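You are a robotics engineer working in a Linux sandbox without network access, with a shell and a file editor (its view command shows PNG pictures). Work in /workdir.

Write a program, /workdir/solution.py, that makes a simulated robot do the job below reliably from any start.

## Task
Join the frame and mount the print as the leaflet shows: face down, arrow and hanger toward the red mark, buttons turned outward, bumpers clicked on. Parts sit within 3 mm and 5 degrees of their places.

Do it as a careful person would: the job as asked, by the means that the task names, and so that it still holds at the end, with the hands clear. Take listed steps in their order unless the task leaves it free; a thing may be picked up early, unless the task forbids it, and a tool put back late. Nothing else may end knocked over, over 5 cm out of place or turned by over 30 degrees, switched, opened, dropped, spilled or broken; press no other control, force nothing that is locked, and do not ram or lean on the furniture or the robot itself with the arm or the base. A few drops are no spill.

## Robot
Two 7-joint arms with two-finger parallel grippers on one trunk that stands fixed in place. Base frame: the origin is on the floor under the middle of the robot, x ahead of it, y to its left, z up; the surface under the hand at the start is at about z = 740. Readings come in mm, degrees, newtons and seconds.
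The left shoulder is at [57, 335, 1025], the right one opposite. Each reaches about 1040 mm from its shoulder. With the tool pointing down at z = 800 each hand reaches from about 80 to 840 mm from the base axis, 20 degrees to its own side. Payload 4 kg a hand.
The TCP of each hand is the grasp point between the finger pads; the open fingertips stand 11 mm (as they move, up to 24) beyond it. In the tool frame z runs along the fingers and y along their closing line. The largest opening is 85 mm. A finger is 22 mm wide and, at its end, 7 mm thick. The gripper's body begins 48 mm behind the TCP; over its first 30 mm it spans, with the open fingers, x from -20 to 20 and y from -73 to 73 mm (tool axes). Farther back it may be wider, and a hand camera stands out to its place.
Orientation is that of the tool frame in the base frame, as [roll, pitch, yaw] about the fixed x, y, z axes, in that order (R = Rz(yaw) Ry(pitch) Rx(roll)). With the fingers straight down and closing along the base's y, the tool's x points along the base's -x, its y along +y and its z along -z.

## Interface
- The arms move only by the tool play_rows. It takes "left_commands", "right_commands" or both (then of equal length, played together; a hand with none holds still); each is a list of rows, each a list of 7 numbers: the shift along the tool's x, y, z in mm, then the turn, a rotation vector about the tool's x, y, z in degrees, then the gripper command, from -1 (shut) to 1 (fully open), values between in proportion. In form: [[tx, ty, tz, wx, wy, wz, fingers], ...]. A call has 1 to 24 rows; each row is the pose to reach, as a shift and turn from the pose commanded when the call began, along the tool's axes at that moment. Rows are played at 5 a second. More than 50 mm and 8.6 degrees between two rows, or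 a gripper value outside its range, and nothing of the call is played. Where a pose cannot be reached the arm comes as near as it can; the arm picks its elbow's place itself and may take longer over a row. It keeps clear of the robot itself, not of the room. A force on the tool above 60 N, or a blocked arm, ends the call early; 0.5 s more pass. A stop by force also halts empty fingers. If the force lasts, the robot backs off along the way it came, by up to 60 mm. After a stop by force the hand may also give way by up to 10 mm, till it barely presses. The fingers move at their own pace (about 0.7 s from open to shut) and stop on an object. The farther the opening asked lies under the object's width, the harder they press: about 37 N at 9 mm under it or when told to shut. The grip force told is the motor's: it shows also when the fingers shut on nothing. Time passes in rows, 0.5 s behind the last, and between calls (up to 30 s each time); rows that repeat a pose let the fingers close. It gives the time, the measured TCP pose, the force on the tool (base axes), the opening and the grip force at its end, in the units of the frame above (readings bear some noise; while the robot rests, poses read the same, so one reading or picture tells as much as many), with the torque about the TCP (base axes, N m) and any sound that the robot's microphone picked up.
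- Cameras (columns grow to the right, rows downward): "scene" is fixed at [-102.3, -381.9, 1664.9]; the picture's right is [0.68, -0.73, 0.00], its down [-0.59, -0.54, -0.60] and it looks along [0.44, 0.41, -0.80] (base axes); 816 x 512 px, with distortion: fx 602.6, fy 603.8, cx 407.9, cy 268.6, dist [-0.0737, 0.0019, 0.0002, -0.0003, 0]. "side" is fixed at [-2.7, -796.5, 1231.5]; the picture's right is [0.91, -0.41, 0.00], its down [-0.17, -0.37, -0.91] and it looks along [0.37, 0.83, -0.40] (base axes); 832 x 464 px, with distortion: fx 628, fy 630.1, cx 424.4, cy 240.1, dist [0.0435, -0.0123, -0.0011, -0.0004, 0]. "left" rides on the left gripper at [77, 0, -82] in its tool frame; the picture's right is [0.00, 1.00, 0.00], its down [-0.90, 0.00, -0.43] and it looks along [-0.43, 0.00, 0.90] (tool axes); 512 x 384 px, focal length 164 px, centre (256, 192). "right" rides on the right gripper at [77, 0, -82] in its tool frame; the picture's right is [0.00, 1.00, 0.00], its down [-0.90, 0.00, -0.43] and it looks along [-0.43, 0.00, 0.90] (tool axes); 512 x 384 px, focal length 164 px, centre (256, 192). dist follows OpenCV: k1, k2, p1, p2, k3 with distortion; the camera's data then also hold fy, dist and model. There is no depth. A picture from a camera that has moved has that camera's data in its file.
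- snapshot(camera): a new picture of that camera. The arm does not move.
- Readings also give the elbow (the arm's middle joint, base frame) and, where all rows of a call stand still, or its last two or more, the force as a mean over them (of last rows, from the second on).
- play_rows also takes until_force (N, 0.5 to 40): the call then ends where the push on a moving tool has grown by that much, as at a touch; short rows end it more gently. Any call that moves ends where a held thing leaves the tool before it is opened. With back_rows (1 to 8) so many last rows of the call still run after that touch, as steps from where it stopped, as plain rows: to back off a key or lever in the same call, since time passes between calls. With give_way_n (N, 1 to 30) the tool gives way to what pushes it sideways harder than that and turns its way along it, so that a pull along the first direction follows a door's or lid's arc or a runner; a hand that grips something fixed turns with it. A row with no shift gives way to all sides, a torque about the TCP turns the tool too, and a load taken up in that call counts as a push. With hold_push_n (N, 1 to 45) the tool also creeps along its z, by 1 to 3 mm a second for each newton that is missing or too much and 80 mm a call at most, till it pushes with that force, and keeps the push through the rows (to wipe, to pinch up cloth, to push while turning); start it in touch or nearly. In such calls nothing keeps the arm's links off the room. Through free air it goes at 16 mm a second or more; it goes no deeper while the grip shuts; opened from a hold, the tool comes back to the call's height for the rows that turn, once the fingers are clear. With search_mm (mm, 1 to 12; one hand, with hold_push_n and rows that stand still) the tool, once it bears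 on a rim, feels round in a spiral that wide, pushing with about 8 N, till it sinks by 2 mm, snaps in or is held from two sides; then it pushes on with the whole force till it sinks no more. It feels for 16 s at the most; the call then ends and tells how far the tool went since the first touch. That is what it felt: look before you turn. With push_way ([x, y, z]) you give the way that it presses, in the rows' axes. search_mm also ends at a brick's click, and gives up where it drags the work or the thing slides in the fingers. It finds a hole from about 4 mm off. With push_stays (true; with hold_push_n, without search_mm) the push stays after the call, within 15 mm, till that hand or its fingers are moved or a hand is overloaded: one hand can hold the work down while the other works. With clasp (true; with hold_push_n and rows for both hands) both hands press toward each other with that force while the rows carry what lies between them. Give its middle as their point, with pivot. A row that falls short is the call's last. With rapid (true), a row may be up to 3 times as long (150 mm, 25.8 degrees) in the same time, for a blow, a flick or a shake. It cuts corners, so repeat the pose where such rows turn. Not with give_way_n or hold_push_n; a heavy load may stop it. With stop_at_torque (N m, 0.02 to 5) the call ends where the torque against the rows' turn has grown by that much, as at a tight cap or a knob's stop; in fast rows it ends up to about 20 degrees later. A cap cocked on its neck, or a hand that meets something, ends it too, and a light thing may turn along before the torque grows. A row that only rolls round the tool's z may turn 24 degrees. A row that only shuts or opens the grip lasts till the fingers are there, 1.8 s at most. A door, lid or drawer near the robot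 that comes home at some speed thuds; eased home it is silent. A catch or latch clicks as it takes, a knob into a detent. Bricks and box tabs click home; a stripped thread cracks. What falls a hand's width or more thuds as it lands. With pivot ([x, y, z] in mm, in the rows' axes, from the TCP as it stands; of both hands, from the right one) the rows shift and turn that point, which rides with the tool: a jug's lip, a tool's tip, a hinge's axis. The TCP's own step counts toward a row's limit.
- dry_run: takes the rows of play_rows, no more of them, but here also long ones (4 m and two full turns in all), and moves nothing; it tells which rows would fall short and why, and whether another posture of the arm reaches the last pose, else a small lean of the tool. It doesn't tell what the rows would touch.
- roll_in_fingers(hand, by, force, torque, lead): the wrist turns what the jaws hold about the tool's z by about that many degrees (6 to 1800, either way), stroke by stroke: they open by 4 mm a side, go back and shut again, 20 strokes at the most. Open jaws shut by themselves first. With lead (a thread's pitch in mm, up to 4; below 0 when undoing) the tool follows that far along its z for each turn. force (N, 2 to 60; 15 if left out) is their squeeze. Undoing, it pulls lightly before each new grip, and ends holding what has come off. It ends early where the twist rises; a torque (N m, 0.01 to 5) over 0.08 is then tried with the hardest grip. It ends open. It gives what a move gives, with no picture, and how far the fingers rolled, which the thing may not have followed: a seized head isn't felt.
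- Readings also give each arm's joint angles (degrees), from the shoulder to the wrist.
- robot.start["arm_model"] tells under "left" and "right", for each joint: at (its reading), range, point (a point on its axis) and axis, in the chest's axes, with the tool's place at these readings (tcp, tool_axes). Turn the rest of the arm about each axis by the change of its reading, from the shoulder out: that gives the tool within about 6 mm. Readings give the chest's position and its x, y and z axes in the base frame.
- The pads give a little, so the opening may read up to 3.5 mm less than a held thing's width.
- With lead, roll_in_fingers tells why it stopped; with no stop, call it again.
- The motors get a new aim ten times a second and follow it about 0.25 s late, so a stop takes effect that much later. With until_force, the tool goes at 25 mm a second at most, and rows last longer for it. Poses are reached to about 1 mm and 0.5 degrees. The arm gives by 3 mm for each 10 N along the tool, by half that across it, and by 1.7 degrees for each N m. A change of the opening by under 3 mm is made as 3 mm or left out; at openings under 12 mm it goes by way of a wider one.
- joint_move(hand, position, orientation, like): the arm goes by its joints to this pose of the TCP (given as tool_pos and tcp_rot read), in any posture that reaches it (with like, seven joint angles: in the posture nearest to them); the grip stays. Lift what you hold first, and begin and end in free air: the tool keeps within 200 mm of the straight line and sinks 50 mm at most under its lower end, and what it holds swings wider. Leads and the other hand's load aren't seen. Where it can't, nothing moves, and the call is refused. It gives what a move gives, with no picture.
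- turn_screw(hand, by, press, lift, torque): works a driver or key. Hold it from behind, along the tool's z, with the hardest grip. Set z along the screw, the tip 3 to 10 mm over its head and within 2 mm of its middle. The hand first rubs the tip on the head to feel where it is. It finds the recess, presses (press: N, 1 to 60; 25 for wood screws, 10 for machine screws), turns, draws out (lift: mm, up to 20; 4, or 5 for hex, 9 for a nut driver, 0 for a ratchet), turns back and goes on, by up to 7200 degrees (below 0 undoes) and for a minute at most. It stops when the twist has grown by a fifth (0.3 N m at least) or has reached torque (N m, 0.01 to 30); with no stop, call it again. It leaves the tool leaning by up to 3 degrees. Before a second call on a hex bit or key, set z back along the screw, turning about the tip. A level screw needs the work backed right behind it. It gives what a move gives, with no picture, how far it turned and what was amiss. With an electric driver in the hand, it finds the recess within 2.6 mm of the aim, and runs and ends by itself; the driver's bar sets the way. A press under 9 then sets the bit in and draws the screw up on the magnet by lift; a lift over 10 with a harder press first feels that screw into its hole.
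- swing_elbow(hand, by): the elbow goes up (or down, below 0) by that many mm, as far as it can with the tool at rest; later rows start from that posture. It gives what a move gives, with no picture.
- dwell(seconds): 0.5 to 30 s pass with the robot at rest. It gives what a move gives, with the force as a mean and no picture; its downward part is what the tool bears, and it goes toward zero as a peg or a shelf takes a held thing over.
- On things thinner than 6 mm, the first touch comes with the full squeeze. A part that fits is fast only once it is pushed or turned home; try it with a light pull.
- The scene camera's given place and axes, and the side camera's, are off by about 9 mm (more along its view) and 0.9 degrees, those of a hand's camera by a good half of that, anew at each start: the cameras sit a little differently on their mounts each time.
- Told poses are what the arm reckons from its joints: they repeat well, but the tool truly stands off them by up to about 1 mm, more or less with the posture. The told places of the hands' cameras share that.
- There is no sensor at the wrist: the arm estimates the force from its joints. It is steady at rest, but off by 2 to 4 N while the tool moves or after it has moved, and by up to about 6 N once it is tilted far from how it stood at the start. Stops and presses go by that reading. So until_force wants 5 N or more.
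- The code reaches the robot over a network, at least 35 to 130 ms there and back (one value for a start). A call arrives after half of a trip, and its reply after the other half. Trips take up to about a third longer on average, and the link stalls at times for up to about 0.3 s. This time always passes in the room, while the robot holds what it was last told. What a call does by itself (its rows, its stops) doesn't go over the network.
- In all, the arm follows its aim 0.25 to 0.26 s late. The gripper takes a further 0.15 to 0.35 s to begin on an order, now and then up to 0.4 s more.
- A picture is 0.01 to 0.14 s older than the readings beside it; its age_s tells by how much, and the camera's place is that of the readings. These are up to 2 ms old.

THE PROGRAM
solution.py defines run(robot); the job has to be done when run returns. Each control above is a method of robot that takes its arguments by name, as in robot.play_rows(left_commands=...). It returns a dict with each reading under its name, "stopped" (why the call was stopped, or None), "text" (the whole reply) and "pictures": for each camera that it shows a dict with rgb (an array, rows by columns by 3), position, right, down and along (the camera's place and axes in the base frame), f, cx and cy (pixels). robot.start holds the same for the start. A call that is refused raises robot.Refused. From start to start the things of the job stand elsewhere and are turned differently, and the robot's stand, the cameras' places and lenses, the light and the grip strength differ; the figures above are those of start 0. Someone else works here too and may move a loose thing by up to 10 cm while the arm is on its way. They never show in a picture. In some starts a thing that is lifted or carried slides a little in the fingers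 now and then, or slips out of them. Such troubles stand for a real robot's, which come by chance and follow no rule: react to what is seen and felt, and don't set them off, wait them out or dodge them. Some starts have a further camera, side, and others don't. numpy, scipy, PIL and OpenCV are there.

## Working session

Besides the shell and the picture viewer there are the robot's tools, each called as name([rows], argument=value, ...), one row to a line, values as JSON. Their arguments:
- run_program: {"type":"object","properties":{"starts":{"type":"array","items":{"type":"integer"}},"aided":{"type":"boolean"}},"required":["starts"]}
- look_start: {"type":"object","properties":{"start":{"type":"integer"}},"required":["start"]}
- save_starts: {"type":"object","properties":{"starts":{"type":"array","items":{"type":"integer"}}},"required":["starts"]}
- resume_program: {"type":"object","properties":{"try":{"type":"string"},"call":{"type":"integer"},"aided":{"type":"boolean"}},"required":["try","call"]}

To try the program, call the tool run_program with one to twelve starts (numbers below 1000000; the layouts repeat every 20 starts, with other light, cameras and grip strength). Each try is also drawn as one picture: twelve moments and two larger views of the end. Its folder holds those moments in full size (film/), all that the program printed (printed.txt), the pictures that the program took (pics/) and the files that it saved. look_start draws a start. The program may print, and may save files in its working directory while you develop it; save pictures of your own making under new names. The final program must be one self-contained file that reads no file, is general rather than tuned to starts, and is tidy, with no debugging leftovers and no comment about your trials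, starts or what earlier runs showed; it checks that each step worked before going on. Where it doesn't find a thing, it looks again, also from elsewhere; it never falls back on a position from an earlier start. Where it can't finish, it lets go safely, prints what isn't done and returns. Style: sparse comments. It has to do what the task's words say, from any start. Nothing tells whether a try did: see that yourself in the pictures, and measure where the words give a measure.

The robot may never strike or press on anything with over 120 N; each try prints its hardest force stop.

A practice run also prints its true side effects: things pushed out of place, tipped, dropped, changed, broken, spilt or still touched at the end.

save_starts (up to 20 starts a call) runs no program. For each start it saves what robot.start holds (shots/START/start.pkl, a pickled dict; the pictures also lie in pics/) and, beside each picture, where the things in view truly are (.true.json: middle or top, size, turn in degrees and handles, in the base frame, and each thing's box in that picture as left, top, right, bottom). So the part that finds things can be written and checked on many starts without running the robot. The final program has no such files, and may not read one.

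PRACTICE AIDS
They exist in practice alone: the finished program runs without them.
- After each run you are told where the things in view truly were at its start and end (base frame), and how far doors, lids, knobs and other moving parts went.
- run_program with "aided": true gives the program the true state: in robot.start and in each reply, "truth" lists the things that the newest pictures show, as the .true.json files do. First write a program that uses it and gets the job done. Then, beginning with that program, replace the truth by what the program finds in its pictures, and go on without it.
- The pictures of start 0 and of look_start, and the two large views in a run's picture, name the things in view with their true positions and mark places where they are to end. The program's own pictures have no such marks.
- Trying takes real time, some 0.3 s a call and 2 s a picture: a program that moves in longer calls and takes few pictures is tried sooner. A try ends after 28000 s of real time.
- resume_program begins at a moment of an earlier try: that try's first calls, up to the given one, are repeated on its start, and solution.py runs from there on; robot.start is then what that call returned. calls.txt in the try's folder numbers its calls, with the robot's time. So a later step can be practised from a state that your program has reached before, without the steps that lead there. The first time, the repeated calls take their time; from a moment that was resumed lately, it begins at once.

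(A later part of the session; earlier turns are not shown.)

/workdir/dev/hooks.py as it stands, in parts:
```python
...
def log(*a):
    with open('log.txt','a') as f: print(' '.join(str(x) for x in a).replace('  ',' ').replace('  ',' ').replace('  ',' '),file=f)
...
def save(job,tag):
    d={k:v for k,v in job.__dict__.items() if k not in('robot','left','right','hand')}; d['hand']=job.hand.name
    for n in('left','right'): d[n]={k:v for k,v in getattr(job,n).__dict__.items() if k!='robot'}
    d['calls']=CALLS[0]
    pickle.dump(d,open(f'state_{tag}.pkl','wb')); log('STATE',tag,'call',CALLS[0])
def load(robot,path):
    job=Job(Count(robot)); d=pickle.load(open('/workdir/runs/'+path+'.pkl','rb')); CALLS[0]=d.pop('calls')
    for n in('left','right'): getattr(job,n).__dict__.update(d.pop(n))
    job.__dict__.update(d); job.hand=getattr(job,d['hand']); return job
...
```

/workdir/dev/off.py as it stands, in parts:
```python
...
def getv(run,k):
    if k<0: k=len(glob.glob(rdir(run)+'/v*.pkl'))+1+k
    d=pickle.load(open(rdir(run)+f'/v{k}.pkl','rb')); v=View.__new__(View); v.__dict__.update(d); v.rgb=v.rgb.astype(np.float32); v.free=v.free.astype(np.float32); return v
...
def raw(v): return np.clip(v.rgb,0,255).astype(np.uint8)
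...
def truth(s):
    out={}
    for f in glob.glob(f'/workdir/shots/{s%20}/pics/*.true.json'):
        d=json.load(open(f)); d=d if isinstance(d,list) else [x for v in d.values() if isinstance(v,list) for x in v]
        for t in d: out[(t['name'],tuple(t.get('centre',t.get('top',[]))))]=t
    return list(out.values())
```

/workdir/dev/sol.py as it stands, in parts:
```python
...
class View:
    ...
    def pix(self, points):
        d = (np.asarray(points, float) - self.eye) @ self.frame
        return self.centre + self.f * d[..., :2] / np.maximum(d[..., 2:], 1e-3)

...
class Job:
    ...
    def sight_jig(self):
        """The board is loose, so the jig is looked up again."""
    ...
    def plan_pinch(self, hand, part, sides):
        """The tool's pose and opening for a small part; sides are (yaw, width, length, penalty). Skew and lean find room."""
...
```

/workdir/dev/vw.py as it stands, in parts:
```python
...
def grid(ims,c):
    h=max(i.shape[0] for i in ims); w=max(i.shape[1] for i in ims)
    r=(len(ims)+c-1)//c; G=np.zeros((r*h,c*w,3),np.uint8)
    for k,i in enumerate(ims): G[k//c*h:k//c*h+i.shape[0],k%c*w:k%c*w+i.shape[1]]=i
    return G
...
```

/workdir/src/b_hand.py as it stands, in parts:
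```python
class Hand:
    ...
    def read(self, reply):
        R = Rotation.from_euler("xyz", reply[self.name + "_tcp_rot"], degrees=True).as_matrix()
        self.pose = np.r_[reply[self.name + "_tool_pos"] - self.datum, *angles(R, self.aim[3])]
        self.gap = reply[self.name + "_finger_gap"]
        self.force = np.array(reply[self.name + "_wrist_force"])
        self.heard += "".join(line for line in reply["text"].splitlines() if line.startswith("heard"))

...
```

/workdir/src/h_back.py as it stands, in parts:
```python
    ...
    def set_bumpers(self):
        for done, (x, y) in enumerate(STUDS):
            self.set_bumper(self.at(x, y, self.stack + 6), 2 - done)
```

```bash
cd /workdir; cat src/g_sheets.py src/h_back.py; cat dev/all1.py dev/hooks.py dev/mk.sh dev/sum.sh dev/off.py dev/vw.py
```

```text
    def level_tool(self, roll, pitch, bank=0):
        """The tool points along the jig's y, down by pitch; at roll 0 its camera is on top, at 90 toward the red mark."""
        return rz(self.jig[3]) @ turn([0, bank, 0]) @ turn([90 - pitch, 0, 0]) @ rz(-90 - roll) @ DOWN

    def take_edge(self, x, y, z):
        """The right hand takes a standing sheet by its near edge, which is at this place."""
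        hand, R, end = self.right, self.level_tool(0, 0), np.array([0, 0, tip(2) - BITE])
        hand.opening = 26
        hand.bring(end, self.at(x, y - 45, z + 60), R)
        hand.bring(end, self.at(x, y - 30, z), R)
        blocked = hand.bring(end, self.at(x, y, z), R, step=5, until_force=7)
        log('edge', blocked, hand.grip(0))

    def lay_sheet(self, thick):
        """The far edge goes in first, corner ahead; the lower finger then lets the near edge down like a shoehorn."""
        hand, level = self.right, max(self.stack, LIP)
        corner = np.array([27, 0, tip(2) - BITE + 180])

        def put(x, y, z, bank, **how):
            R = self.level_tool(90, 25, bank)
            hand.bring(corner, self.at(x, y, z + thick / 2), R, **how)
            log('put', local(hand.pose[:3] + axes(hand.pose) @ corner, self.jig) + [0, 0, BRACKET], hand.force)
        put(59, 80, TOP + 40, 10)
        put(59, 80, TOP + 8, 10)
        log(things(self, self.watch))
        put(59, 80, level + 3, 10, step=3, bears=True)
        put(68.5, 80, level + 3, 10, step=2, bears=True)
        put(68, 80, level + 3, 0, rate=2, bears=True)
        put(66, 88, level + 1, 0, step=2, bears=True)
        put(65.5, 88, level - 1.5, 0, step=2, bears=True)
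        hand.grip(40)
        down = -np.sign(axes(hand.want)[2, 1])
        for pitch, slope, depth in (32, 14, 12), (42, 9.5, 12), (60, 7.5, 11), (75, 6.5, 10):
            edge = self.at(38, 88 - 180 * np.cos(np.radians(slope)), LIP + 180 * np.sin(np.radians(slope)) + 1)
            hand.bring([0, 20 * down, tip(40) - depth], edge, self.level_tool(90, pitch), step=5, rate=4, bears=True)
        for y, z in (-93, 2), (-93, -1), (-89, -1):
            hand.bring([0, 20 * down, tip(40)], self.at(38, y, TOP + z), self.level_tool(90, 90), step=1.5, rate=4, bears=True)
        log(things(self, self.watch))
        hand.height(850)
        self.stack = level + thick

    def mount_sheet(self, x, thick, name):
        self.watch = name
        hand = self.use(self.right)
        z = BOARD + 103
        hand.go(self.at(0, 0, 930), self.jig[3] - 90)
        if name == 'print':
            left = self.left
            left.opening = 26
            left.go(self.at(x, 295, 960), self.jig[3] + 90, (0, 0))
            left.height(BOARD + 130 + tip(2) + 15)
            left.height(BOARD + 130 + tip(2) - 20, step=5, until_force=7)
            log('top', left.grip(0))
            left.shift([0, 0, 140])
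            left.go(yaw=self.jig[3] + 270)
            z += 140
        self.take_edge(x, 205, z)
        if name == 'print':
            left.grip(30)
            left.shift([0, 0, 60])
            self.park(left)
        log(things(self, self.watch))
        hand.height(max(z, 905), step=15)
        hand.go(self.at(x, -30, 930))
        hand.bring(np.zeros(3), self.at(38, -80, 930), self.level_tool(90, 15))
        self.lay_sheet(thick)

    def look_down(self, point, yaw):
        """Looks with the camera straight over a point."""
        self.hand.go(beside(np.r_[point[:2], TOP + 42, yaw], 77, 0, 0), yaw, (0, 0))
        return self.hand.look()

    def viewing(self, point):
        """A yaw with which the hand can look straight down on a point."""
        return max(self.hand.yaws(self.jig[3], 90), key=lambda a: min(self.hand.margin(beside(np.r_[point[:2], TOP + 42, a], 77, 0, 0)), 30))

    def turn_button(self, shut):
        """The fin is taken toward its tail, so that the fingers clear the frame as they turn."""
        hand = self.use(self.reaching(shut + [0, 0, 50, 0]))
        hand.height(max(hand.want[2], TOP + 42))
        hand.opening = 8
        for _ in range(5):
            button, share = fit_button(self.look_down(shut, self.viewing(shut)), shut)
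            left = wrap(shut[3] - button[3])
            log('button', local(button[:3], shut), left, share)
            if share < 0.5:
                continue
            if abs(left) < 3.5:
                return
            yaw = next(a for a in hand.yaws(button[3], 180) if hand.twist(a + left) <= 150)
            hand.go(beside(button, -5, 0, 47), yaw)
            hand.settle(beside(button, -5, 0, 12 + tip(3)), within=0.5)
            hand.height(button[2] + 1.5 + tip(3), step=2, until_force=6)
            log('tips', hand.pose[2] - tip(3))
            if hand.pose[2] - tip(3) < TOP + 1.5 and hand.grip(0) > 1.5:
                pivot = np.r_[placed([5, 0, 0], np.r_[hand.want[:3], button[3]]), button[3]]
                arc = np.linspace(0, left + np.sign(left), int(abs(left) / 6) + 2)[1:]
                poses = [np.r_[placed([-5, 0, 0], pivot + [0, 0, 0, a]), yaw + a, 0, 0] for a in arc]
                hand.play(poses, bears=True)
                hand.want = poses[-1]
            hand.grip(8)
            hand.height(TOP + 42)
        raise Trouble("a button did not turn outward")

    def turn_buttons(self):
        for x, y, yaw in BUTTONS:
            self.turn_button(self.at(x, y, self.stack + 1, yaw))

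    def loose_bumpers(self, view):
        found = [fit_bumper(view, p - [0, 0, 5]) for p in self.small_parts(view, True, 10.5)
                 if min(apart(p, self.at(x, y, 0)) for x, y in STUDS) > 8]
        log('bumpers', [np.r_[p, s] for p, s in found if s > .2])
        return [p for p, score in found if score > 0.5]

    def take_bumper(self, stud, count):
        """Lifts a bumper, if it can with a hand that also reaches the stud."""
        def plan(hand, bumper):
            cost, pose, opening = self.plan_pinch(hand, bumper, [(a, 14, 0, 0) for a in range(0, 360, 15)])
            return cost + 20 * (hand.margin(stud + [0, 0, 50, 0]) < 10) + (hand is not self.hand), hand, bumper, pose, opening

        bumpers = self.search(self.loose_bumpers, count, lambda p: plan(self.hand, p)[0] < 2)
        if not bumpers:
            raise Trouble("a bumper was not found")
        _, hand, bumper, pose, opening = min((plan(h, p) for h in (self.left, self.right) for p in bumpers), key=lambda t: t[0])
        if pose is None:
            raise Trouble("a bumper is out of reach")
        self.use(hand)
        return self.pinch(bumper, pose, opening, fit_bumper, (11, 15))

    def slip_on(self, grip, stud):
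        """Sets the held bumper over its stud; tells whether it sank."""
        hand = self.hand
        hand.go(hand.nearest([*hand.want[:2], 860]))
        hand.go(self.at(0, 0, 860))
        seen = find_stud(self.look_down(stud, self.viewing(stud)), stud)
        if seen is None:
            return False
        log('stud', seen - stud)
        stud[:] = *seen[:3], hand.want[3]
        hand.carry(grip, beside(stud, 0, 0, 12))
        hand.settle(beside(stud, -grip[0], 0, 4 - grip[2]), within=0.4)
        hand.shift([0, 0, -12], step=1.5, until_force=6)
        log('foot', hand.pose[2] + grip[2] - self.stack, hand.force, local(hand.pose[:3], stud))
        return hand.pose[2] + grip[2] < self.stack + 4

    def set_bumper(self, stud, count):
        for attempt in range(8):
            try:
                grip = self.take_bumper(stud, count)
                if grip is None:
                    continue
                hand = self.hand
                hand.heard = ""
                if hand.margin(stud + [0, 0, 50, 0]) >= 10 and not hand.want[4:].any() and self.slip_on(grip, stud):
                    hand.grip(24)
                    for force in 35, 45, 45:
                        if "snap" not in hand.heard:
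                            self.press(stud, self.stack + 11, force)
                    if "snap" in hand.heard:
                        return hand.height(850)
                    break
                self.put_down(grip, -20, (0, 30, -30)[attempt % 3])
            except Lost:
                self.hand.grip(30)
                self.hand.height(860)
        raise Trouble("a bumper did not click on")

    def set_bumpers(self):
        for done, (x, y) in enumerate(STUDS):
            self.set_bumper(self.at(x, y, self.stack + 6), 2 - done)
def run(robot):
    job=Job(Count(robot))
    try:
        job.survey(); save(job,'survey')
        job.lay_frame(); save(job,'mould')
        job.join_frame(); save(job,'keys')
        job.use(job.left); job.left.opening=85
        for x in -200,-120,-35,50: job.visit(x+77,295,930,0)
        job.use(job.right); job.sight_jig()
        for x,t,n in (-165,2,'acrylic'),(-79,2,'mount'),(6,1,'print'),(92,3,'back'):
            job.mount_sheet(x,t,n); save(job,n)
            job.sight_jig()
        job.turn_buttons(); save(job,'buttons')
        job.set_bumpers(); job.sight_jig(); log('DONE')
    except Trouble as e:
        log('TROUBLE',repr(e)); print(e)

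import pickle, sys, os, time as _t
np.set_printoptions(precision=2,suppress=True,linewidth=220)
def log(*a):
    with open('log.txt','a') as f: print(' '.join(str(x) for x in a).replace('  ',' ').replace('  ',' ').replace('  ',' '),file=f)
_play=Hand.play
def play(s,poses,**how):
    goal=np.array(poses[-1])
    try: r=_play(s,poses,**how)
    except Exception as e:
        log('!!',s.name[0],goal,'pose',s.pose,repr(e)[:300]); raise
    log(f'#{CALLS[0]}',s.name[0],goal,'err',s.pose-goal,'gap',s.gap,'F',s.force,'T',np.array(s.robot.last[s.name+'_torque']),how or '','TOUCH' if r else '',[l[:110] for l in s.robot.last['text'].split('\n') if not l.startswith(('time_s','left_','right_','chest','stops so')) and 'as was asked' not in l and 'joints allow' not in l] or '','q',np.array(s.robot.last[s.name+'_joint angles']).round().astype(int))
    return r
Hand.play=play
_look=Hand.look; NV=[0]; CALLS=[0]
def look(s):
    v=_look(s); NV[0]+=1
    d=dict(v.__dict__); d.pop('soft',0); d['rgb']=v.rgb.astype(np.uint8); d['free']=v.free.astype(np.uint8)
    pickle.dump(d,open(f'v{NV[0]}.pkl','wb')); log('VIEW',NV[0],s.name,v.pose); return v
Hand.look=look
class Count:
    def __init__(s,r): s.r=r; s.start=r.start; s.Refused=r.Refused
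    def __getattr__(s,n):
        f=getattr(s.r,n)
        def g(**k):
            o=f(**k); CALLS[0]+=1; s.last=o; return o
        return g
def save(job,tag):
    d={k:v for k,v in job.__dict__.items() if k not in('robot','left','right','hand')}; d['hand']=job.hand.name
    for n in('left','right'): d[n]={k:v for k,v in getattr(job,n).__dict__.items() if k!='robot'}
    d['calls']=CALLS[0]
    pickle.dump(d,open(f'state_{tag}.pkl','wb')); log('STATE',tag,'call',CALLS[0])
def load(robot,path):
    job=Job(Count(robot)); d=pickle.load(open('/workdir/runs/'+path+'.pkl','rb')); CALLS[0]=d.pop('calls')
    for n in('left','right'): getattr(job,n).__dict__.update(d.pop(n))
    job.__dict__.update(d); job.hand=getattr(job,d['hand']); return job
def things(job,name):
    o=job.robot.snapshot(camera=job.hand.name)
    return [(t['name'],t['centre'],t.get('yaw'),t.get('tilt'),t.get('now')) for t in o.get('truth',[]) if name in t['name']]
#!/bin/bash
# mk.sh [devmain]  -> solution.py
cd /workdir; cat src/[a-y]_*.py > solution.py
cp solution.py dev/sol.py
if [ -n "$1" ]; then cat dev/hooks.py dev/$1 >> solution.py; fi
#!/bin/bash
for r in /workdir/runs/$1_*; do echo "== $(basename $r)"; grep -v '^#' $r/log.txt | grep -v '^VIEW' | cut -c1-${2:-200}; cat $r/printed.txt | tail -3; done
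from sol import *; import vw, pickle, time, glob
np.set_printoptions(precision=2,suppress=True,linewidth=200)
class H: pass
def startv(s,name,mount=np.zeros(6)):
    class Rb: start=pickle.load(open(f'../shots/{s}/start.pkl','rb'))
    h=Hand(Rb,name); h.mount=mount; return View(Rb.start['pictures'][name],h)
def draw(v,lines=(),s=2,col=(0,255,255),im=None):
    if im is None: im=vw.up(np.clip(v.rgb,0,255).astype(np.uint8),s)
    for L in lines:
        for a,b in (v.pix(L)+.5)*s-.5:
            if np.abs([a,b]).max()<1e4: cv2.line(im,tuple(np.round(a*16).astype(int)),tuple(np.round(b*16).astype(int)),col,1,cv2.LINE_AA,4)
    return im
def planim(v,at,half,res):
    im,seen,g=v.plan(v.rgb,np.array(at,float),half,res); return np.clip(im,0,255).astype(np.uint8)[::-1,::-1]
def rdir(run):
    if isinstance(run,tuple): return f'/workdir/runs/{run[0]:03d}_start{run[1]}'
    return sorted(glob.glob(f'/workdir/runs/{run:03d}_*'))[0]
def getv(run,k):
    if k<0: k=len(glob.glob(rdir(run)+'/v*.pkl'))+1+k
    d=pickle.load(open(rdir(run)+f'/v{k}.pkl','rb')); v=View.__new__(View); v.__dict__.update(d); v.rgb=v.rgb.astype(np.float32); v.free=v.free.astype(np.float32); return v
def state(run,tag): return pickle.load(open(rdir(run)+f'/state_{tag}.pkl','rb'))
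def raw(v): return np.clip(v.rgb,0,255).astype(np.uint8)
import json
def truth(s):
    out={}
    for f in glob.glob(f'/workdir/shots/{s%20}/pics/*.true.json'):
        d=json.load(open(f)); d=d if isinstance(d,list) else [x for v in d.values() if isinstance(v,list) for x in v]
        for t in d: out[(t['name'],tuple(t.get('centre',t.get('top',[]))))]=t
    return list(out.values())
import numpy as np, cv2, pickle
def load(p): return pickle.load(open(p,'rb'))
def proj(pic,P):
    d=np.asarray(P,float)-np.array(pic['position']); z=d@np.array(pic['along'])
    x=d@np.array(pic['right'])/z; y=d@np.array(pic['down'])/z
    if 'dist' in pic:
        k=pic['dist']; r2=x*x+y*y; f=1+k[0]*r2+k[1]*r2*r2
        x,y=x*f+2*k[2]*x*y+k[3]*(r2+2*x*x), y*f+k[2]*(r2+2*y*y)+2*k[3]*x*y
    return np.stack([pic['cx']+pic['f']*x,pic['cy']+pic.get('fy',pic['f'])*y],-1)
def rect(pic,o,ex,ey,w,h,s):
    j,i=np.meshgrid(np.arange(int(w*s))/s,np.arange(int(h*s))/s)
    P=np.array(o)+j[...,None]*np.array(ex)+i[...,None]*np.array(ey)
    uv=proj(pic,P).astype(np.float32)
    return cv2.remap(pic['rgb'],uv[...,0]-.5,uv[...,1]-.5,cv2.INTER_CUBIC)
def top(pic,cx,cy,z,w,h,s):
    "x up, y left"
    return rect(pic,[cx+h/2,cy+w/2,z],[0,-1,0],[-1,0,0],w,h,s)
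def save(n,im): cv2.imwrite('/workdir/view/'+n+'.png',np.ascontiguousarray(im[...,::-1]))
def grid(ims,c):
    h=max(i.shape[0] for i in ims); w=max(i.shape[1] for i in ims)
    r=(len(ims)+c-1)//c; G=np.zeros((r*h,c*w,3),np.uint8)
    for k,i in enumerate(ims): G[k//c*h:k//c*h+i.shape[0],k%c*w:k%c*w+i.shape[1]]=i
    return G
def up(im,s): return cv2.resize(im,None,fx=s,fy=s,interpolation=cv2.INTER_CUBIC)
```

```bash
cd /workdir; for s in 1 7; do echo == $s; tail -22 runs/023_start$s/log.txt | cut -c1-330; done
```

```text
== 1
#560 r [521.07 93.65 801.2 -90.98 0. 0. ] err [ 0.43 0.35 -0.01 -0.02 0. 0.1 ] gap 8.1 F [ 0. -0.2 -0.4] T [ 0.22 -0.19 0.11] {'until_force': 6} q [ 34 58 -19 61 18 64 36]
tips 777.4934235892506
#561 r [521.07 93.65 801.2 -90.98 0. 0. ] err [ 0.43 0.35 -0.11 -0.02 0. 0.2 ] gap 2.9 F [ 0. -0.3 -0.2] T [ 0.18 -0.19 0.15] {'bears': True} q [ 34 58 -19 61 18 64 36]
#562 r [515.99 88.56 801.2 1.01 0. 0. ] err [ 0.31 0.54 -0.01 -0.21 -0. -0. ] gap 3.2 F [ 0.3 -0.3 0. ] T [ 0.37 -0.21 -0.17] {'bears': True} q [ 26 61 -38 63 36 67 117]
#563 r [515.99 88.56 801.2 1.01 0. 0. ] err [ 0.31 0.54 -0.01 -0.21 0.1 0. ] gap 8.1 F [ 0. -1.8 -0.2] T [ 0.38 -0.21 -0.09] {'bears': True} q [ 26 61 -38 63 36 67 117]
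#564 r [515.99 88.56 823. 1.01 0. 0. ] err [-0.29 0.44 -0. -0.21 0.1 0. ] gap 8.1 F [ 0.7 0. -0.3] T [ 0.2 -0.11 -0.19] q [ 26 60 -39 62 36 69 118]
#565 r [521.39 12.06 823. -89.99 0. 0. ] err [ 0.01 0.14 0.3 -0.11 -0.1 0. ] gap 8.1 F [-1.2 -0.2 -2.1] T [ 0.21 -0.25 0.08] q [ 26 50 -20 75 18 58 41]
VIEW 61 right [521.73 12.06 822.83 -89.9 -0.1 -0. ]
button [-0.47 0.04 0. ] -0.646544445380016 0.8695652173913043
STATE buttons call 567
#568 r [447.39 -20.96 905. 0.01 0. 0. ] err [ 1.01 0.16 0.5 0.19 -0.2 -0. ] gap 85.2 F [ 0.1 -0.3 -0.6] T [ 0.16 -0.08 0.14] q [ 12 42 -47 87 32 66 115]
VIEW 62 right [448.66 -21.09 904.46 0. -0.2 0.1 ]
bumpers [array([333.13, 17.5 , 757.5 , 0. , 1. ]), array([ 431.1 , -107.5 , 757.5 , 0. , 0.67])]
#571 r [ 333.13 17.5 905. -150. 0. 0. ] err [-0.03 -0.4 -0.1 -0.1 0.01 -0.22] gap 22.0 F [ 1. -1.7 0. ] T [ 0.26 0.04 -0.03] q [ 45 27 -10 100 6 54 -27]
#572 r [ 333.13 17.5 841.26 -150. 0. 0. ] err [-0.03 0.4 -0.06 0.1 -0.04 -0.14] gap 22.0 F [ 0. -0.8 0. ] T [ 0.2 -0.16 0.1 ] q [ 46 33 -9 104 7 44 -28]
VIEW 63 right [ 333.5 17.2 840.83 -149.9 0.01 -0.22]
pinch [ 333.13 17.5 781.26 -150. 0. -0. ] 22.0 seen [333.02 17.36 757.5 0. ] [-0.1 -0.14 0. 0. ] 0.6666666666666666
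#575 r [ 333.02 17.36 799.26 -150. 0. 0. ] err [-0.62 0.24 -0.66 0.1 -0.04 -0.14] gap 22.0 F [-0.4 -1. 0.5] T [ 0.2 -0.16 0.01] q [ 47 38 -8 106 8 37 -29]
#576 r [ 333.52 17.17 799.26 -150. 0. 0. ] err [-0.02 0.03 0.04 0.1 0.01 -0.22] gap 22.0 F [-0.5 -0.8 0.3] T [ 0.26 -0.2 0.01] q [ 46 37 -8 106 8 37 -29]
#577 r [ 333.52 17.17 781.26 -150. 0. 0. ] err [-0.32 0.33 0.24 0.1 0.01 -0.22] gap 22.0 F [-0.1 -0.7 0.1] T [ 0.35 -0.08 -0.04] {'until_force': 7} q [ 47 40 -7 107 8 34 -29]
!! r [ 333.52 17.17 781.26 -150. 0. 0. ] pose [ 334. 18.2 786.1 -149.9 0.31 0.06] Trouble('the right hand was stopped: stopped in row 1 (right hand): the force on the tool passed its limit at 60 N (the readings are from after the stop); the commanded pose is now the measured one')
TROUBLE Trouble('the right hand was stopped: stopped in row 1 (right hand): the force on the tool passed its limit at 60 N (the readings are from after the stop); the commanded pose is now the measured one')
== 7
#540 r [ 427.6 -69.2 806.3 -179.8 0.2 0. ] err [-0.2 -0.4 -0.5 0. 0. 0. ] gap 23.6 F [-1. -0.6 0.3] T [ 0.13 -0.18 0.09] {'bears': True} q [ 30 37 -7 104 6 39 -40]
#541 r [ 427.6 -69.2 834.6 -179.77 0. 0. ] err [-0.9 -0.5 -0.1 -0.03 -0.2 -0.1 ] gap 23.6 F [-0.2 -0.4 -0.3] T [ 0.14 -0.12 0.22] q [ 31 34 -7 103 6 43 -40]
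#542 r [ 428.09 -70.04 827.6 -179.77 0. 0. ] err [ 0.11 -0.46 -0.4 -0.03 -0.3 -0. ] gap 23.6 F [-2.7 0.4 0.3] T [ 0.12 -0.49 0.18] q [ 31 35 -7 103 6 42 -40]
#543 r [ 428.09 -70.04 827.6 -179.77 0. 0. ] err [ 0.01 -0.46 -0.4 -0.03 -0.3 -0. ] gap 0.0 F [-2.7 0.4 0.3] T [ 0.12 -0.49 0.19] {'bears': True} q [ 31 35 -7 103 6 42 -40]
#544 r [ 428.09 -70.04 802.6 -179.77 0. 0. ] err [ 0.21 -0.46 7.6 -0.03 -0.3 -0. ] gap 0.0 F [-1.3 -0.2 1.7] T [ 0.08 -0.25 0.13] {'until_force': 6} TOUCH q [ 31 37 -6 104 6 40 -41]
stands 0.6000000000000227
#545 r [ 428.3 -70.5 810.2 -179.8 -0.3 -0. ] err [ 1.6 1.1 -2.3 0. 0.3 -0.5] gap 0.0 F [-7.3 -5. 34.7] T [ 0.07 -0.21 0.02] {'bears': True, 'hold_push_n': 35} ['heard: snap'] q [ 31 37 -6 104 6 39 -41]
pressed -1.7000000000000455 [-7.3 -5. 34.7]
#546 r [ 429.9 -69.4 854.6 -179.77 0. 0. ] err [ -1.6 -0.8 -17.4 -0.13 -0.2 0.6 ] gap 0.0 F [-1. -1.1 1.4] T [ 0.23 -0.24 -0.09] q [ 30 34 -7 102 5 45 -40]
#547 r [ 429.9 -69.4 854.6 -179.77 0. 0. ] err [-0.5 -0.8 -0.2 -0.03 -0.1 0.1 ] gap 0.0 F [-1.9 -0.1 1. ] T [-0.03 -0.22 -0.04] q [ 30 33 -7 101 5 47 -40]
#548 r [ 429.9 -69.4 850. -179.77 0. 0. ] err [-0.2 -0.1 -0. -0.13 -0.2 0.2 ] gap 0.0 F [-2.2 1. 0.9] T [-0.23 -0.25 0.03] q [ 30 33 -7 101 5 46 -40]
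#550 r [447.42 -70.44 905. 0.23 0. 0. ] err [-0.42 -0.46 -0. 0.17 -0.1 -0. ] gap 84.8 F [-0.5 0.2 0.5] T [-0.16 -0.03 -0.14] q [ 0 42 -57 94 38 66 114]
VIEW 61 right [446.8 -71.47 904. 0.2 -0.1 -0. ]
bumpers [array([332.7 , -41.07, 757.5 , 0. , 1. ])]
#553 r [ 332.7 -41.07 905. -150. 0. 0. ] err [ 0.6 0.07 -0.4 -0.1 0.04 0.14] gap 22.1 F [-1.2 -0.9 -0.6] T [ 0.04 -0.26 0.04] q [ 32 23 -19 107 10 51 -26]
#554 r [ 332.7 -41.07 841.26 -150. 0. 0. ] err [ 0.1 -0.33 -0.76 -0.1 -0.15 0.26] gap 22.1 F [-1. 0.1 0.7] T [ 0. -0.2 -0.13] q [ 34 30 -17 112 13 40 -29]
VIEW 62 right [ 332.45 -41.83 840.33 -150.1 0.04 0.14]
pinch [ 332.7 -41.07 781.26 -150. 0. -0. ] 22.0 seen [332.88 -40.71 757.5 0. ] [0.18 0.37 0. 0. ] 0.6666666666666666
#557 r [ 332.88 -40.71 799.26 -150. 0. 0. ] err [ 0.52 0.11 -0.26 -0.1 -0.1 0.17] gap 22.1 F [-1.4 -1. 0.7] T [ 0.22 -0.33 0. ] q [ 36 35 -14 114 15 33 -31]
#558 r [ 332.88 -40.71 781.26 -150. 0. 0. ] err [ 0.52 0.01 0.14 -0.1 -0.01 0.22] gap 22.1 F [-1.5 0.7 1. ] T [-0.12 -0.43 0.02] {'until_force': 7} q [ 37 37 -13 115 16 30 -32]
!! r [ 332.88 -40.71 781.26 -150. 0. 0. ] pose [ 333.5 -40.5 784.2 -150.1 -0.01 0.22] Trouble('the right hand was stopped: stopped in row 1 (right hand): the force on the tool passed its limit at 107 N (the readings are from after the stop); the commanded pose is now the measured one')
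TROUBLE Trouble('the right hand was stopped: stopped in row 1 (right hand): the force on the tool passed its limit at 107 N (the readings are from after the stop); the commanded pose is now the measured one')
```

```bash
cd /workdir; for r in runs/02[0-3]_*; do echo == $r; awk '/STATE buttons/{f=1} f' $r/log.txt | grep -E "^(pinch|grip|foot|stud|!!|pressed|stands|bumpers)" | cut -c1-190; done
```

```text
== runs/020_start6
== runs/021_start6
== runs/022_start6
bumpers [array([302.51, -9.38, 762.5 , 0. , 0.88]), array([ 339.28, -117.76, 762.5 , 0. , 1. ])]
pinch [ 302.51 -9.38 780.26 -135. 0. -0. ] 22.0 seen [302.18 -8.52 762.5 0. ] [-0.34 0.86 0. 0. ] 1.0
grip [ 0.17 0. -28.6 0. ] 14.0
stud [ 1.05 -0.05 0. 0. ]
foot 0.39999999999997726 [ 0.2 -1. 5.5] [-0.09 -0.24 23. ]
foot -0.8999999999999773 [-2.1 -2. 20.1] [-0.39 -0.54 21.7 ]
foot -5.899999999999977 [-6.9 -5.3 44.6] [-1.09 -0.74 16.7 ]
stands -0.6000000000000227
pressed -2.1000000000000227 [-7.6 -6.1 39.3]
bumpers [array([ 339.04, -117.87, 762.5 , 0. , 1. ])]
pinch [ 339.04 -117.87 780.26 -180. 0. -0. ] 22.0 seen [ 339.3 -117.44 762.5 0. ] [0.27 0.44 0. 0. ] 1.0
grip [ -0.4 -0. -28.3 0. ] 14.0
stud [ 1.28 -0.22 0. 0. ]
foot 0.6000000000000227 [-0.9 -1.6 4.4] [ 0.62 -0.2 22.9 ]
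foot -0.09999999999990905 [-3.6 -4.2 19.9] [-0.38 -1.4 22.2 ]
foot -5.699999999999932 [-7.5 -8.2 44.9] [-1.08 -1.9 16.6 ]
stands 0.39999999999997726
pressed -2.1000000000000227 [-8.6 -9.9 39.3]
== runs/023_start0
== runs/023_start1
bumpers [array([333.13, 17.5 , 757.5 , 0. , 1. ]), array([ 431.1 , -107.5 , 757.5 , 0. , 0.67])]
pinch [ 333.13 17.5 781.26 -150. 0. -0. ] 22.0 seen [333.02 17.36 757.5 0. ] [-0.1 -0.14 0. 0. ] 0.6666666666666666
!! r [ 333.52 17.17 781.26 -150. 0. 0. ] pose [ 334. 18.2 786.1 -149.9 0.31 0.06] Trouble('the right hand was stopped: stopped in row 1 (right hand): the force on the tool passed its limit a
== runs/023_start10
bumpers [array([330.73, 103. , 757.5 , 0. , 1. ]), array([430.09, 304.64, 757.5 , 0. , 0.67])]
pinch [330.73 103. 781.26 135. -0. -0. ] 22.0 seen [330.92 102.75 757.5 0. ] [ 0.19 -0.25 0. 0. ] 0.6666666666666666
grip [ 0.41 0. -29.5 0. ] 14.1
stud [1.48 0.29 0. 0. ]
foot 0.8000000000000682 [-0.7 -0.5 -0.2] [-0.96 -0.19 24.3 ]
stands 0.5
pressed -2.0 [-7.8 5.1 33.3]
bumpers [array([429.99, 304.79, 757.5 , 0. , 0.67])]
pinch [429.99 304.79 781.26 90. -0. -0. ] 22.0 seen [430.3 304.98 757.5 0. ] [0.32 0.18 0. 0. ] 0.6666666666666666
grip [ -0.36 -0. -29.3 0. ] 13.4
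stud [-0.08 -0.07 0. 0. ]
foot 0.8999999999999773 [-1.1 -0.1 0.8] [ 1. 0.16 24.2 ]
stands 0.7000000000000455
pressed -1.7999999999999545 [-6.4 0.1 34. ]
== runs/023_start13
bumpers [array([333.68, -0.11, 757.5 , 0. , 1. ]), array([366.07, 143.08, 767.5 , 0. , 0.24]), array([508.88, 202.33, 757.5 , 0. , 0.33])]
pinch [ 333.68 -0.11 781.26 -150. 0. -0. ] 22.0 seen [333.93 0.01 757.5 0. ] [0.25 0.12 0. 0. ] 0.6666666666666666
grip [ 2.51 0. -34.1 0. ] 0.0
bumpers [array([332.49, 4.13, 757.5 , 0. , 1. ]), array([508.77, 201.88, 757.5 , 0. , 0.33])]
pinch [ 332.49 4.13 781.26 -150. 0. -0. ] 22.0 seen [332.73 4.01 757.5 0. ] [ 0.24 -0.12 0. 0. ] 0.6666666666666666
!! r [ 333.04 4.1 781.26 -150. 0. 0. ] pose [ 333.8 5.1 786.4 -149.9 -0.02 -0.36] Trouble('the right hand was stopped: stopped in row 1 (right hand): the force on the tool passed its limit a
== runs/023_start16
bumpers [array([302.67, 23.86, 757.5 , 0. , 1. ]), array([312.57, 71.88, 757.5 , 0. , 1. ])]
pinch [ 302.67 23.86 781.26 -135. 0. -0. ] 22.0 seen [302.14 24.51 757.5 0. ] [-0.52 0.65 0. 0. ] 0.6666666666666666
!! r [ 302.14 24.51 781.26 -135. 0. 0. ] pose [ 301.1 24.7 783.1 -135.3 0.07 -0.21] Trouble('the right hand was stopped: stopped in row 1 (right hand): the force on the tool passed its limit
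== runs/023_start2
== runs/023_start3
bumpers [array([274.82, 139.8 , 757.5 , 0. , 1. ]), array([280.92, -4.92, 757.5 , 0. , 1. ]), array([316.04, 245.15, 767.5 , 0. , 0.21])]
pinch [274.82 139.8 781.26 135. -0. -0. ] 22.0 seen [274.81 139.69 757.5 0. ] [-0.01 -0.12 0. 0. ] 0.6666666666666666
grip [ 0.31 -0. -28.9 0. ] 13.9
stud [ 0.2 -0.68 0. 0. ]
foot 0.7000000000000455 [-0.1 0.4 1.9] [-0.36 0.06 23.6 ]
stands 0.5
pressed -1.900000000000091 [-4.6 3.1 36.1]
bumpers [array([281.09, -5.1 , 757.5 , 0. , 1. ]), array([316.32, 246.11, 767.5 , 0. , 0.2 ])]
pinch [281.09 -5.1 781.26 135. -0. -0. ] 22.0 seen [280.83 -4.99 757.5 0. ] [-0.26 0.11 0. 0. ] 0.6666666666666666
grip [ 0.3 0. -29.5 0. ] 13.9
stud [-0.83 0.41 0. 0. ]
foot 0.6999999999999318 [-1. -0.9 1.4] [-0.35 -0.2 24.2 ]
stands 0.599999999999909
pressed -1.900000000000091 [-3.8 3.6 36.1]
== runs/023_start5
== runs/023_start7
bumpers [array([317.58, 89.06, 757.5 , 0. , 1. ]), array([332.69, -40.91, 757.5 , 0. , 1. ])]
pinch [ 317.58 89.06 781.26 -135. 0. -0. ] 22.0 seen [317.97 89.08 757.5 0. ] [0.39 0.02 0. 0. ] 0.6666666666666666
grip [ -0.46 -0. -29.4 0. ] 13.7
stud [-1.32 -1.53 0. 0. ]
foot 1.8999999999999773 [-1.4 -2.1 3.3] [ 0.49 -0.84 25.3 ]
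stands 0.6000000000000227
pressed -1.7000000000000455 [-7.3 -5. 34.7]
bumpers [array([332.7 , -41.07, 757.5 , 0. , 1. ])]
pinch [ 332.7 -41.07 781.26 -150. 0. -0. ] 22.0 seen [332.88 -40.71 757.5 0. ] [0.18 0.37 0. 0. ] 0.6666666666666666
!! r [ 332.88 -40.71 781.26 -150. 0. 0. ] pose [ 333.5 -40.5 784.2 -150.1 -0.01 0.22] Trouble('the right hand was stopped: stopped in row 1 (right hand): the force on the tool passed its lim
== runs/023_start8
bumpers [array([328.67, 87.86, 757.5 , 0. , 1. ]), array([343.76, -8.9 , 757.5 , 0. , 1. ]), array([367.39, 244.6 , 767.5 , 0. , 0.31])]
pinch [328.67 87.86 781.26 135. -0. -0. ] 22.0 seen [328.77 87.71 757.5 0. ] [ 0.1 -0.15 0. 0. ] 0.6666666666666666
grip [ -0.34 0. -29.4 0. ] 14.0
stud [ 0.43 -0.95 0. 0. ]
foot 1.5 [-1. 1.2 2.5] [-0.2 -0.01 24.9 ]
stands 0.8000000000000682
pressed -1.7999999999999545 [-6.9 5.2 36.6]
bumpers [array([343.81, -8.81, 757.5 , 0. , 0.99])]
pinch [343.81 -8.81 781.26 135. -0. -0. ] 22.0 seen [343.7 -8.9 757.5 0. ] [-0.12 -0.09 0. 0. ] 0.6666666666666666
grip [ -0.02 -0. -29.3 0. ] 14.0
!! l [343.7 -8.9 831.26 135. 0. 0. ] pose [343.46 -9.02 831.5 134.9 -0. -0.28] Lost('a part slipped out of the left hand')
bumpers [array([350.86, -7.41, 757.5 , 0. , 0.46]), array([367.43, 245.12, 767.5 , 0. , 0.27])]
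bumpers [array([350.83, -7.63, 757.5 , 0. , 0.41])]
bumpers [array([350.97, -7.27, 757.5 , 0. , 0.6 ])]
pinch [350.97 -7.27 781.26 105. -0. -0. ] 22.0 seen [351.17 -6.46 757.5 0. ] [0.2 0.81 0. 0. ] 0.4166666666666667
bumpers [array([350.83, -7.16, 757.5 , 0. , 0.46]), array([367.4 , 245.98, 767.5 , 0. , 0.2 ])]
bumpers [array([350.73, -7.84, 757.5 , 0. , 0.48])]
bumpers [array([350.65, -7.36, 757.5 , 0. , 0.52])]
pinch [350.65 -7.36 781.26 105. -0. -0. ] 22.0 seen [351.09 -7.67 757.5 0. ] [ 0.44 -0.31 0. 0. ] 0.5
grip [ 0.18 -0. -29.7 0. ] 11.2
stud [ 0.71 -0.89 0. 0. ]
foot 5.7000000000000455 [-0.9 -1.9 0.1] [-0.06 -0.2 29.4 ]
bumpers [array([450.74, 119.98, 780.5 , 0. , 0.42])]
bumpers [array([367.81, 50.49, 767.5 , 0. , 0.32]), array([450.92, 119.65, 780.5 , 0. , 0.58])]
pinch [450.92 119.65 804.26 135. -0. -0. ] 22.0 seen [450.07 120.01 780.5 0. ] [-0.85 0.35 0. 0. ] 0.4134615384615385
bumpers [array([450.69, 120.24, 780.5 , 0. , 0.5 ])]
bumpers [array([451.11, 120.11, 780.5 , 0. , 0.58])]
pinch [451.11 120.11 804.26 135. -0. -0. ] 22.0 seen [450.17 119.83 780.5 0. ] [-0.94 -0.28 0. 0. ] 0.41341145833333337
bumpers [array([450.9 , 119.55, 780.5 , 0. , 0.5 ])]
bumpers [array([450.48, 119.64, 780.5 , 0. , 0.58])]
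pinch [450.48 119.64 804.26 135. -0. -0. ] 22.0 seen [449.65 119.41 780.5 0. ] [-0.83 -0.23 0. 0. ] 0.49606299212598426
bumpers [array([450.77, 119.9 , 780.5 , 0. , 0.42])]
bumpers [array([450.51, 120.01, 780.5 , 0. , 0.67])]
pinch [450.51 120.01 804.26 135. -0. -0. ] 22.0 seen [450.04 120.01 780.5 0. ] [-0.46 -0. 0. 0. ] 0.49609375
bumpers [array([450.76, 120.06, 780.5 , 0. , 0.58])]
pinch [450.76 120.06 804.26 135. -0. -0. ] 22.0 seen [450.16 120.06 780.5 0. ] [-0.6 -0. 0. 0. ] 0.4076696325231482
```

```bash
cd /workdir; ls runs/023_start7 runs/023_start7/film; tail -5 runs/023_start7/calls.txt | cut -c1-400; grep -i -A12 '"bumper' shots/7/pics/000_scene.true.json | head -60
```

```text
runs/023_start7:
calls.txt
film
film.png
log.txt
pics
printed.txt
solution.py
state_acrylic.pkl
state_back.pkl
state_buttons.pkl
state_keys.pkl
state_mould.pkl
state_mount.pkl
state_print.pkl
state_survey.pkl
v1.pkl
v10.pkl
v11.pkl
v12.pkl
v13.pkl
v14.pkl
v15.pkl
v16.pkl
v17.pkl
v18.pkl
v19.pkl
v2.pkl
v20.pkl
v21.pkl
v22.pkl
v23.pkl
v24.pkl
v25.pkl
v26.pkl
v27.pkl
v28.pkl
v29.pkl
v3.pkl
v30.pkl
v31.pkl
v32.pkl
v33.pkl
v34.pkl
v35.pkl
v36.pkl
v37.pkl
v38.pkl
v39.pkl
v4.pkl
v40.pkl
v41.pkl
v42.pkl
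v43.pkl
v44.pkl
v45.pkl
v46.pkl
v47.pkl
v48.pkl
v49.pkl
v5.pkl
v50.pkl
v51.pkl
v52.pkl
v53.pkl
v54.pkl
v55.pkl
v56.pkl
v57.pkl
v58.pkl
v59.pkl
v6.pkl
v60.pkl
v61.pkl
v62.pkl
v7.pkl
v8.pkl
v9.pkl

runs/023_start7/film:
00_0s.png
01_48s.png
02_75s.png
03_110s.png
04_138s.png
05_194s.png
06_241s.png
07_337s.png
08_419s.png
09_575s.png
10_674s.png
11_750s.png
555 745.9 s dwell
556 745.9 s snapshot
557 746.9 s play_rows
558 748.5 s play_rows
559 750.1 s play_rows
```

```bash
cd /workdir/dev; ./mk.sh; cat > /tmp/a.py <<'E'
import sys; sys.path.insert(0,'/workdir/dev')
from off import *
ims=[]
for s,ks,P in (7,[61,62],[332.8,-41,757.5]),(1,[62,63],[333,17.4,757.5]),(13,[-2,-1],[332.6,4,757.5]),(16,[-2,-1],[302.3,24,757.5]):
    for k in ks:
        v=getv((23,s),k); u=v.pix(P).astype(int)
        ims.append(vw.up(raw(v)[max(u[1]-25,0):u[1]+25,u[0]-25:u[0]+25],6))
vw.save('a',vw.grid(ims,4))
for t in truth(7):
    if 'bump' in t['name']: print(t)
E
python /tmp/a.py
```

```text
{'name': 'wall bumper', 'centre': [318.0, 90.0, 757.0], 'size': [14.0, 14.0, 11.0], 'yaw': -122.0, 'tilt': 0, 'foot_top_z': [752.0, 763.0], 'box': [251, 79, 258, 89]}
{'name': 'wall bumper', 'centre': [333.0, -40.0, 757.0], 'size': [14.0, 14.0, 11.0], 'yaw': 20.0, 'tilt': 0, 'foot_top_z': [752.0, 763.0], 'box': [182, 88, 191, 97]}
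```

View /workdir/view/a.png

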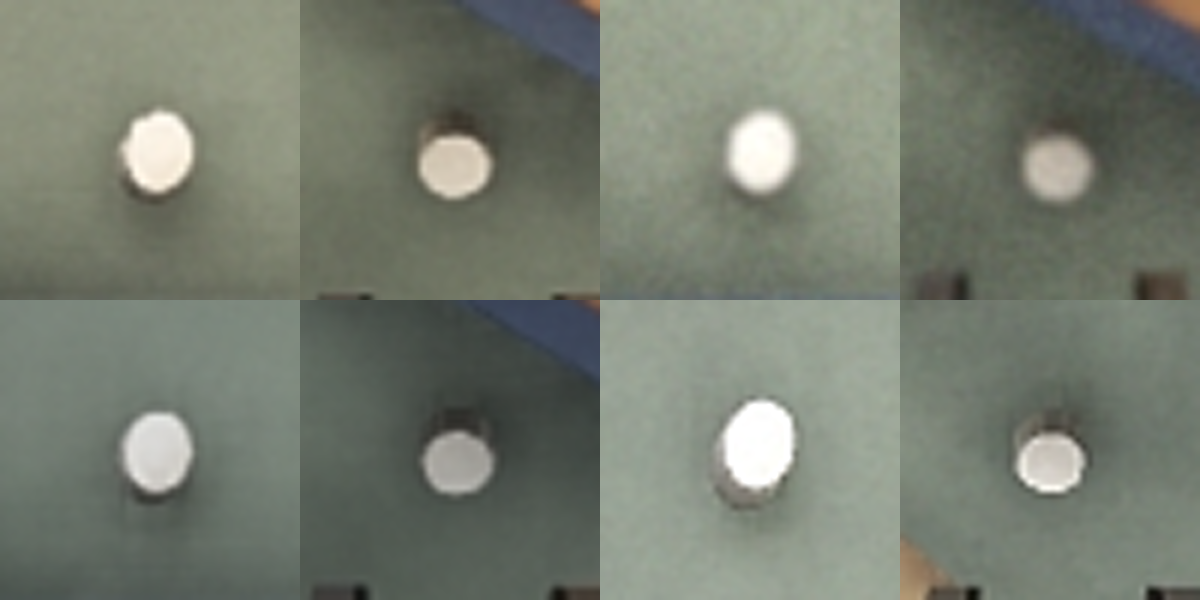

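```bash
cd /workdir; python - <<'E'
import re
p='src/h_back.py'; s=open(p).read()
s=s.replace("self.plan_pinch(hand, bumper, [(a, 14, 0, 0)","self.plan_pinch(hand, bumper - [0, 0, 3.5, 0], [(a, 14, 0, 0)")
open(p,'w').write(s)
E
cat > dev/b2.py <<'E'
def run(robot):
    import glob
    for d in glob.glob('/workdir/runs/023_*/state_buttons.pkl'):
        st=pickle.load(open(d,'rb'))
        if np.abs(st['right']['pose'][:3]+st['right']['datum']-robot.start['right_tool_pos']).max()<.3 and np.abs(st['left']['pose'][:3]+st['left']['datum']-robot.start['left_tool_pos']).max()<.3: break
    job=load(robot,d[14:-4])
    try:
        job.set_bumpers(); job.sight_jig(); log('DONE')
    except Trouble as e:
        log('TROUBLE',repr(e)); print(e)
E
dev/mk.sh b2.py; grep "STATE buttons" runs/023_*/log.txt
```

```text
runs/023_start1/log.txt:STATE buttons call 567
runs/023_start10/log.txt:STATE buttons call 559
runs/023_start13/log.txt:STATE buttons call 543
runs/023_start16/log.txt:STATE buttons call 549
runs/023_start3/log.txt:STATE buttons call 591
runs/023_start7/log.txt:STATE buttons call 515
runs/023_start8/log.txt:STATE buttons call 548
```

resume_program(try="023_start1", call=567, aided=true)

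```text
start 1: the program ran to its end; ended at 835 s after 7 calls; force stops 0; side effects: none; picture: runs/024_start1/film.png
truly, at the start (base frame, mm): long moulding middle [597.0, -293.0, 761.0], turned -65.0 degrees; long moulding middle [394.0, -272.0, 761.0], turned 92.0 degrees; short moulding middle [485.0, -250.0, 761.0], turned -90.0 degrees; short moulding middle [314.0, -296.0, 761.0], turned -107.0 degrees; butterfly key middle [314.0, 74.0, 758.0], turned 99.0 degrees; butterfly key middle [337.0, 119.0, 758.0], turned 178.0 degrees; butterfly key middle [354.0, -105.0, 758.0], turned 15.0 degrees; butterfly key middle [302.0, -46.0, 758.0], turned 15.0 degrees; acrylic sheet middle [302.0, 345.0, 817.0], turned -90.0 degrees; large window mount middle [388.0, 345.0, 817.0], turned -90.0 degrees; river print middle [473.0, 345.0, 817.0], turned 90.0 degrees; buttoned back middle [557.0, 345.0, 817.0], turned -90.0 degrees; wall bumper middle [333.0, 18.0, 757.0], turned 72.0 degrees; wall bumper middle [431.0, -107.0, 757.0], turned 49.0 degrees; upper right frame button middle [554.0, 303.0, 871.0], turned to -0.0 degrees (shut 90.0, open 0.0); right frame button middle [555.0, 266.0, 815.0], turned to 0.0 degrees (shut 90.0, open 0.0)
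truly, at the end (base frame, mm): long moulding middle [390.0, 50.0, 771.0], turned -90.0 degrees; long moulding middle [544.0, 50.0, 771.0], turned 90.0 degrees; short moulding middle [467.0, 152.0, 771.0], turned -180.0 degrees; short moulding middle [468.0, -53.0, 771.0], turned 0.0 degrees; butterfly key middle [548.0, 156.0, 775.0], turned 135.0 degrees; butterfly key middle [386.0, 156.0, 775.0], turned -135.0 degrees; butterfly key middle [386.0, -56.0, 775.0], turned -45.0 degrees; butterfly key middle [548.0, -57.0, 775.0], turned 46.0 degrees; acrylic sheet middle [466.0, 51.0, 768.0], turned -90.0 degrees; large window mount middle [466.0, 51.0, 770.0], turned -90.0 degrees; river print middle [466.0, 50.0, 771.0], turned -90.0 degrees; buttoned back middle [467.0, 49.0, 776.0], turned -89.0 degrees; wall bumper middle [333.0, 18.0, 757.0], turned 72.0 degrees; wall bumper middle [431.0, -107.0, 757.0], turned 49.0 degrees; upper right frame button middle [524.0, 9.0, 779.0], turned to 90.0 degrees (shut 90.0, open 0.0); right frame button middle [468.0, -32.0, 779.0], turned to 90.0 degrees (shut 90.0, open 0.0)
truly, parts that move: upper right frame button turns from 90 (shut) to 0 (open) degrees: -0 at the start, -0 to 90 on the way, 90 at the end; right frame button turns from 90 (shut) to 0 (open) degrees: 0 at the start, 0 to 90 on the way, 90 at the end; upper left frame button turns from 90 (shut) to 0 (open) degrees: -0 at the start, -0 to 90 on the way, 90 at the end; lower right frame button turns from 90 (shut) to 0 (open) degrees: 0 at the start, 0 to 90 on the way, 90 at the end; left frame button turns from 90 (shut) to 0 (open) degrees: 0 at the start, 0 to 90 on the way, 90 at the end; lower left frame button turns from 90 (shut) to 0 (open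) degrees: 0 at the start, 0 to 89.7 on the way, 89.7 at the end
the left hand cannot reach where it was sent
```

resume_program(try="023_start7", call=515, aided=true)

```text
start 7: the program ran to its end; ended at 786 s after 57 calls; force stops 0; side effects: none; picture: runs/025_start7/film.png
truly, at the start (base frame, mm): long moulding middle [577.0, -335.0, 761.0], turned 78.0 degrees; long moulding middle [405.0, -300.0, 761.0], turned -90.0 degrees; short moulding middle [485.0, -300.0, 761.0], turned -90.0 degrees; short moulding middle [295.0, -332.0, 761.0], turned -122.0 degrees; butterfly key middle [301.0, 0.0, 758.0], turned -33.0 degrees; butterfly key middle [328.0, -100.0, 758.0], turned 79.0 degrees; butterfly key middle [338.0, 26.0, 758.0], turned -93.0 degrees; butterfly key middle [302.0, -130.0, 758.0], turned -90.0 degrees; acrylic sheet middle [302.0, 295.0, 817.0], turned -90.0 degrees; large window mount middle [388.0, 295.0, 817.0], turned -90.0 degrees; river print middle [473.0, 295.0, 817.0], turned 90.0 degrees; buttoned back middle [557.0, 295.0, 817.0], turned -90.0 degrees; wall bumper middle [318.0, 90.0, 757.0], turned -122.0 degrees; wall bumper middle [333.0, -40.0, 757.0], turned 20.0 degrees; upper right frame button middle [554.0, 253.0, 871.0], turned to -0.0 degrees (shut 90.0, open 0.0); right frame button middle [555.0, 216.0, 815.0], turned to 0.0 degrees (shut 90.0, open 0.0)
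truly, at the end (base frame, mm): long moulding middle [544.0, 1.0, 771.0], turned 90.0 degrees; long moulding middle [390.0, 0.0, 771.0], turned -90.0 degrees; short moulding middle [467.0, 103.0, 771.0], turned -180.0 degrees; short moulding middle [467.0, -102.0, 771.0], turned 0.0 degrees; butterfly key middle [385.0, 106.0, 775.0], turned 44.0 degrees; butterfly key middle [548.0, 107.0, 775.0], turned 137.0 degrees; butterfly key middle [548.0, -105.0, 775.0], turned -135.0 degrees; butterfly key middle [386.0, -106.0, 775.0], turned -45.0 degrees; acrylic sheet middle [466.0, 1.0, 768.0], turned -90.0 degrees; large window mount middle [466.0, 1.0, 770.0], turned -90.0 degrees; river print middle [466.0, 1.0, 771.0], turned -90.0 degrees; buttoned back middle [466.0, -1.0, 776.0], turned -90.0 degrees; wall bumper middle [318.0, 90.0, 757.0], turned -122.0 degrees; wall bumper middle [333.0, -40.0, 757.0], turned 20.0 degrees; upper left frame button middle [521.0, 40.0, 779.0], turned to 90.0 degrees (shut 90.0, open 0.0); lower left frame button middle [410.0, 39.0, 779.0], turned to 90.0 degrees (shut 90.0, open 0.0)
truly, parts that move: upper right frame button turns from 90 (shut) to 0 (open) degrees: -0 at the start, -0 to 90 on the way, 90 at the end; right frame button turns from 90 (shut) to 0 (open) degrees: 0 at the start, 0 to 90 on the way, 90 at the end; upper left frame button turns from 90 (shut) to 0 (open) degrees: -0 at the start, -0 to 90 on the way, 90 at the end; left frame button turns from 90 (shut) to 0 (open) degrees: 0 at the start, 0 to 90 on the way, 90 at the end; lower right frame button turns from 90 (shut) to 0 (open) degrees: 0 at the start, 0 to 90 on the way, 90 at the end; lower left frame button turns from 90 (shut) to 0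 (open) degrees: 0 at the start, 0 to 90 on the way, 90 at the end
a bumper did not click on
```

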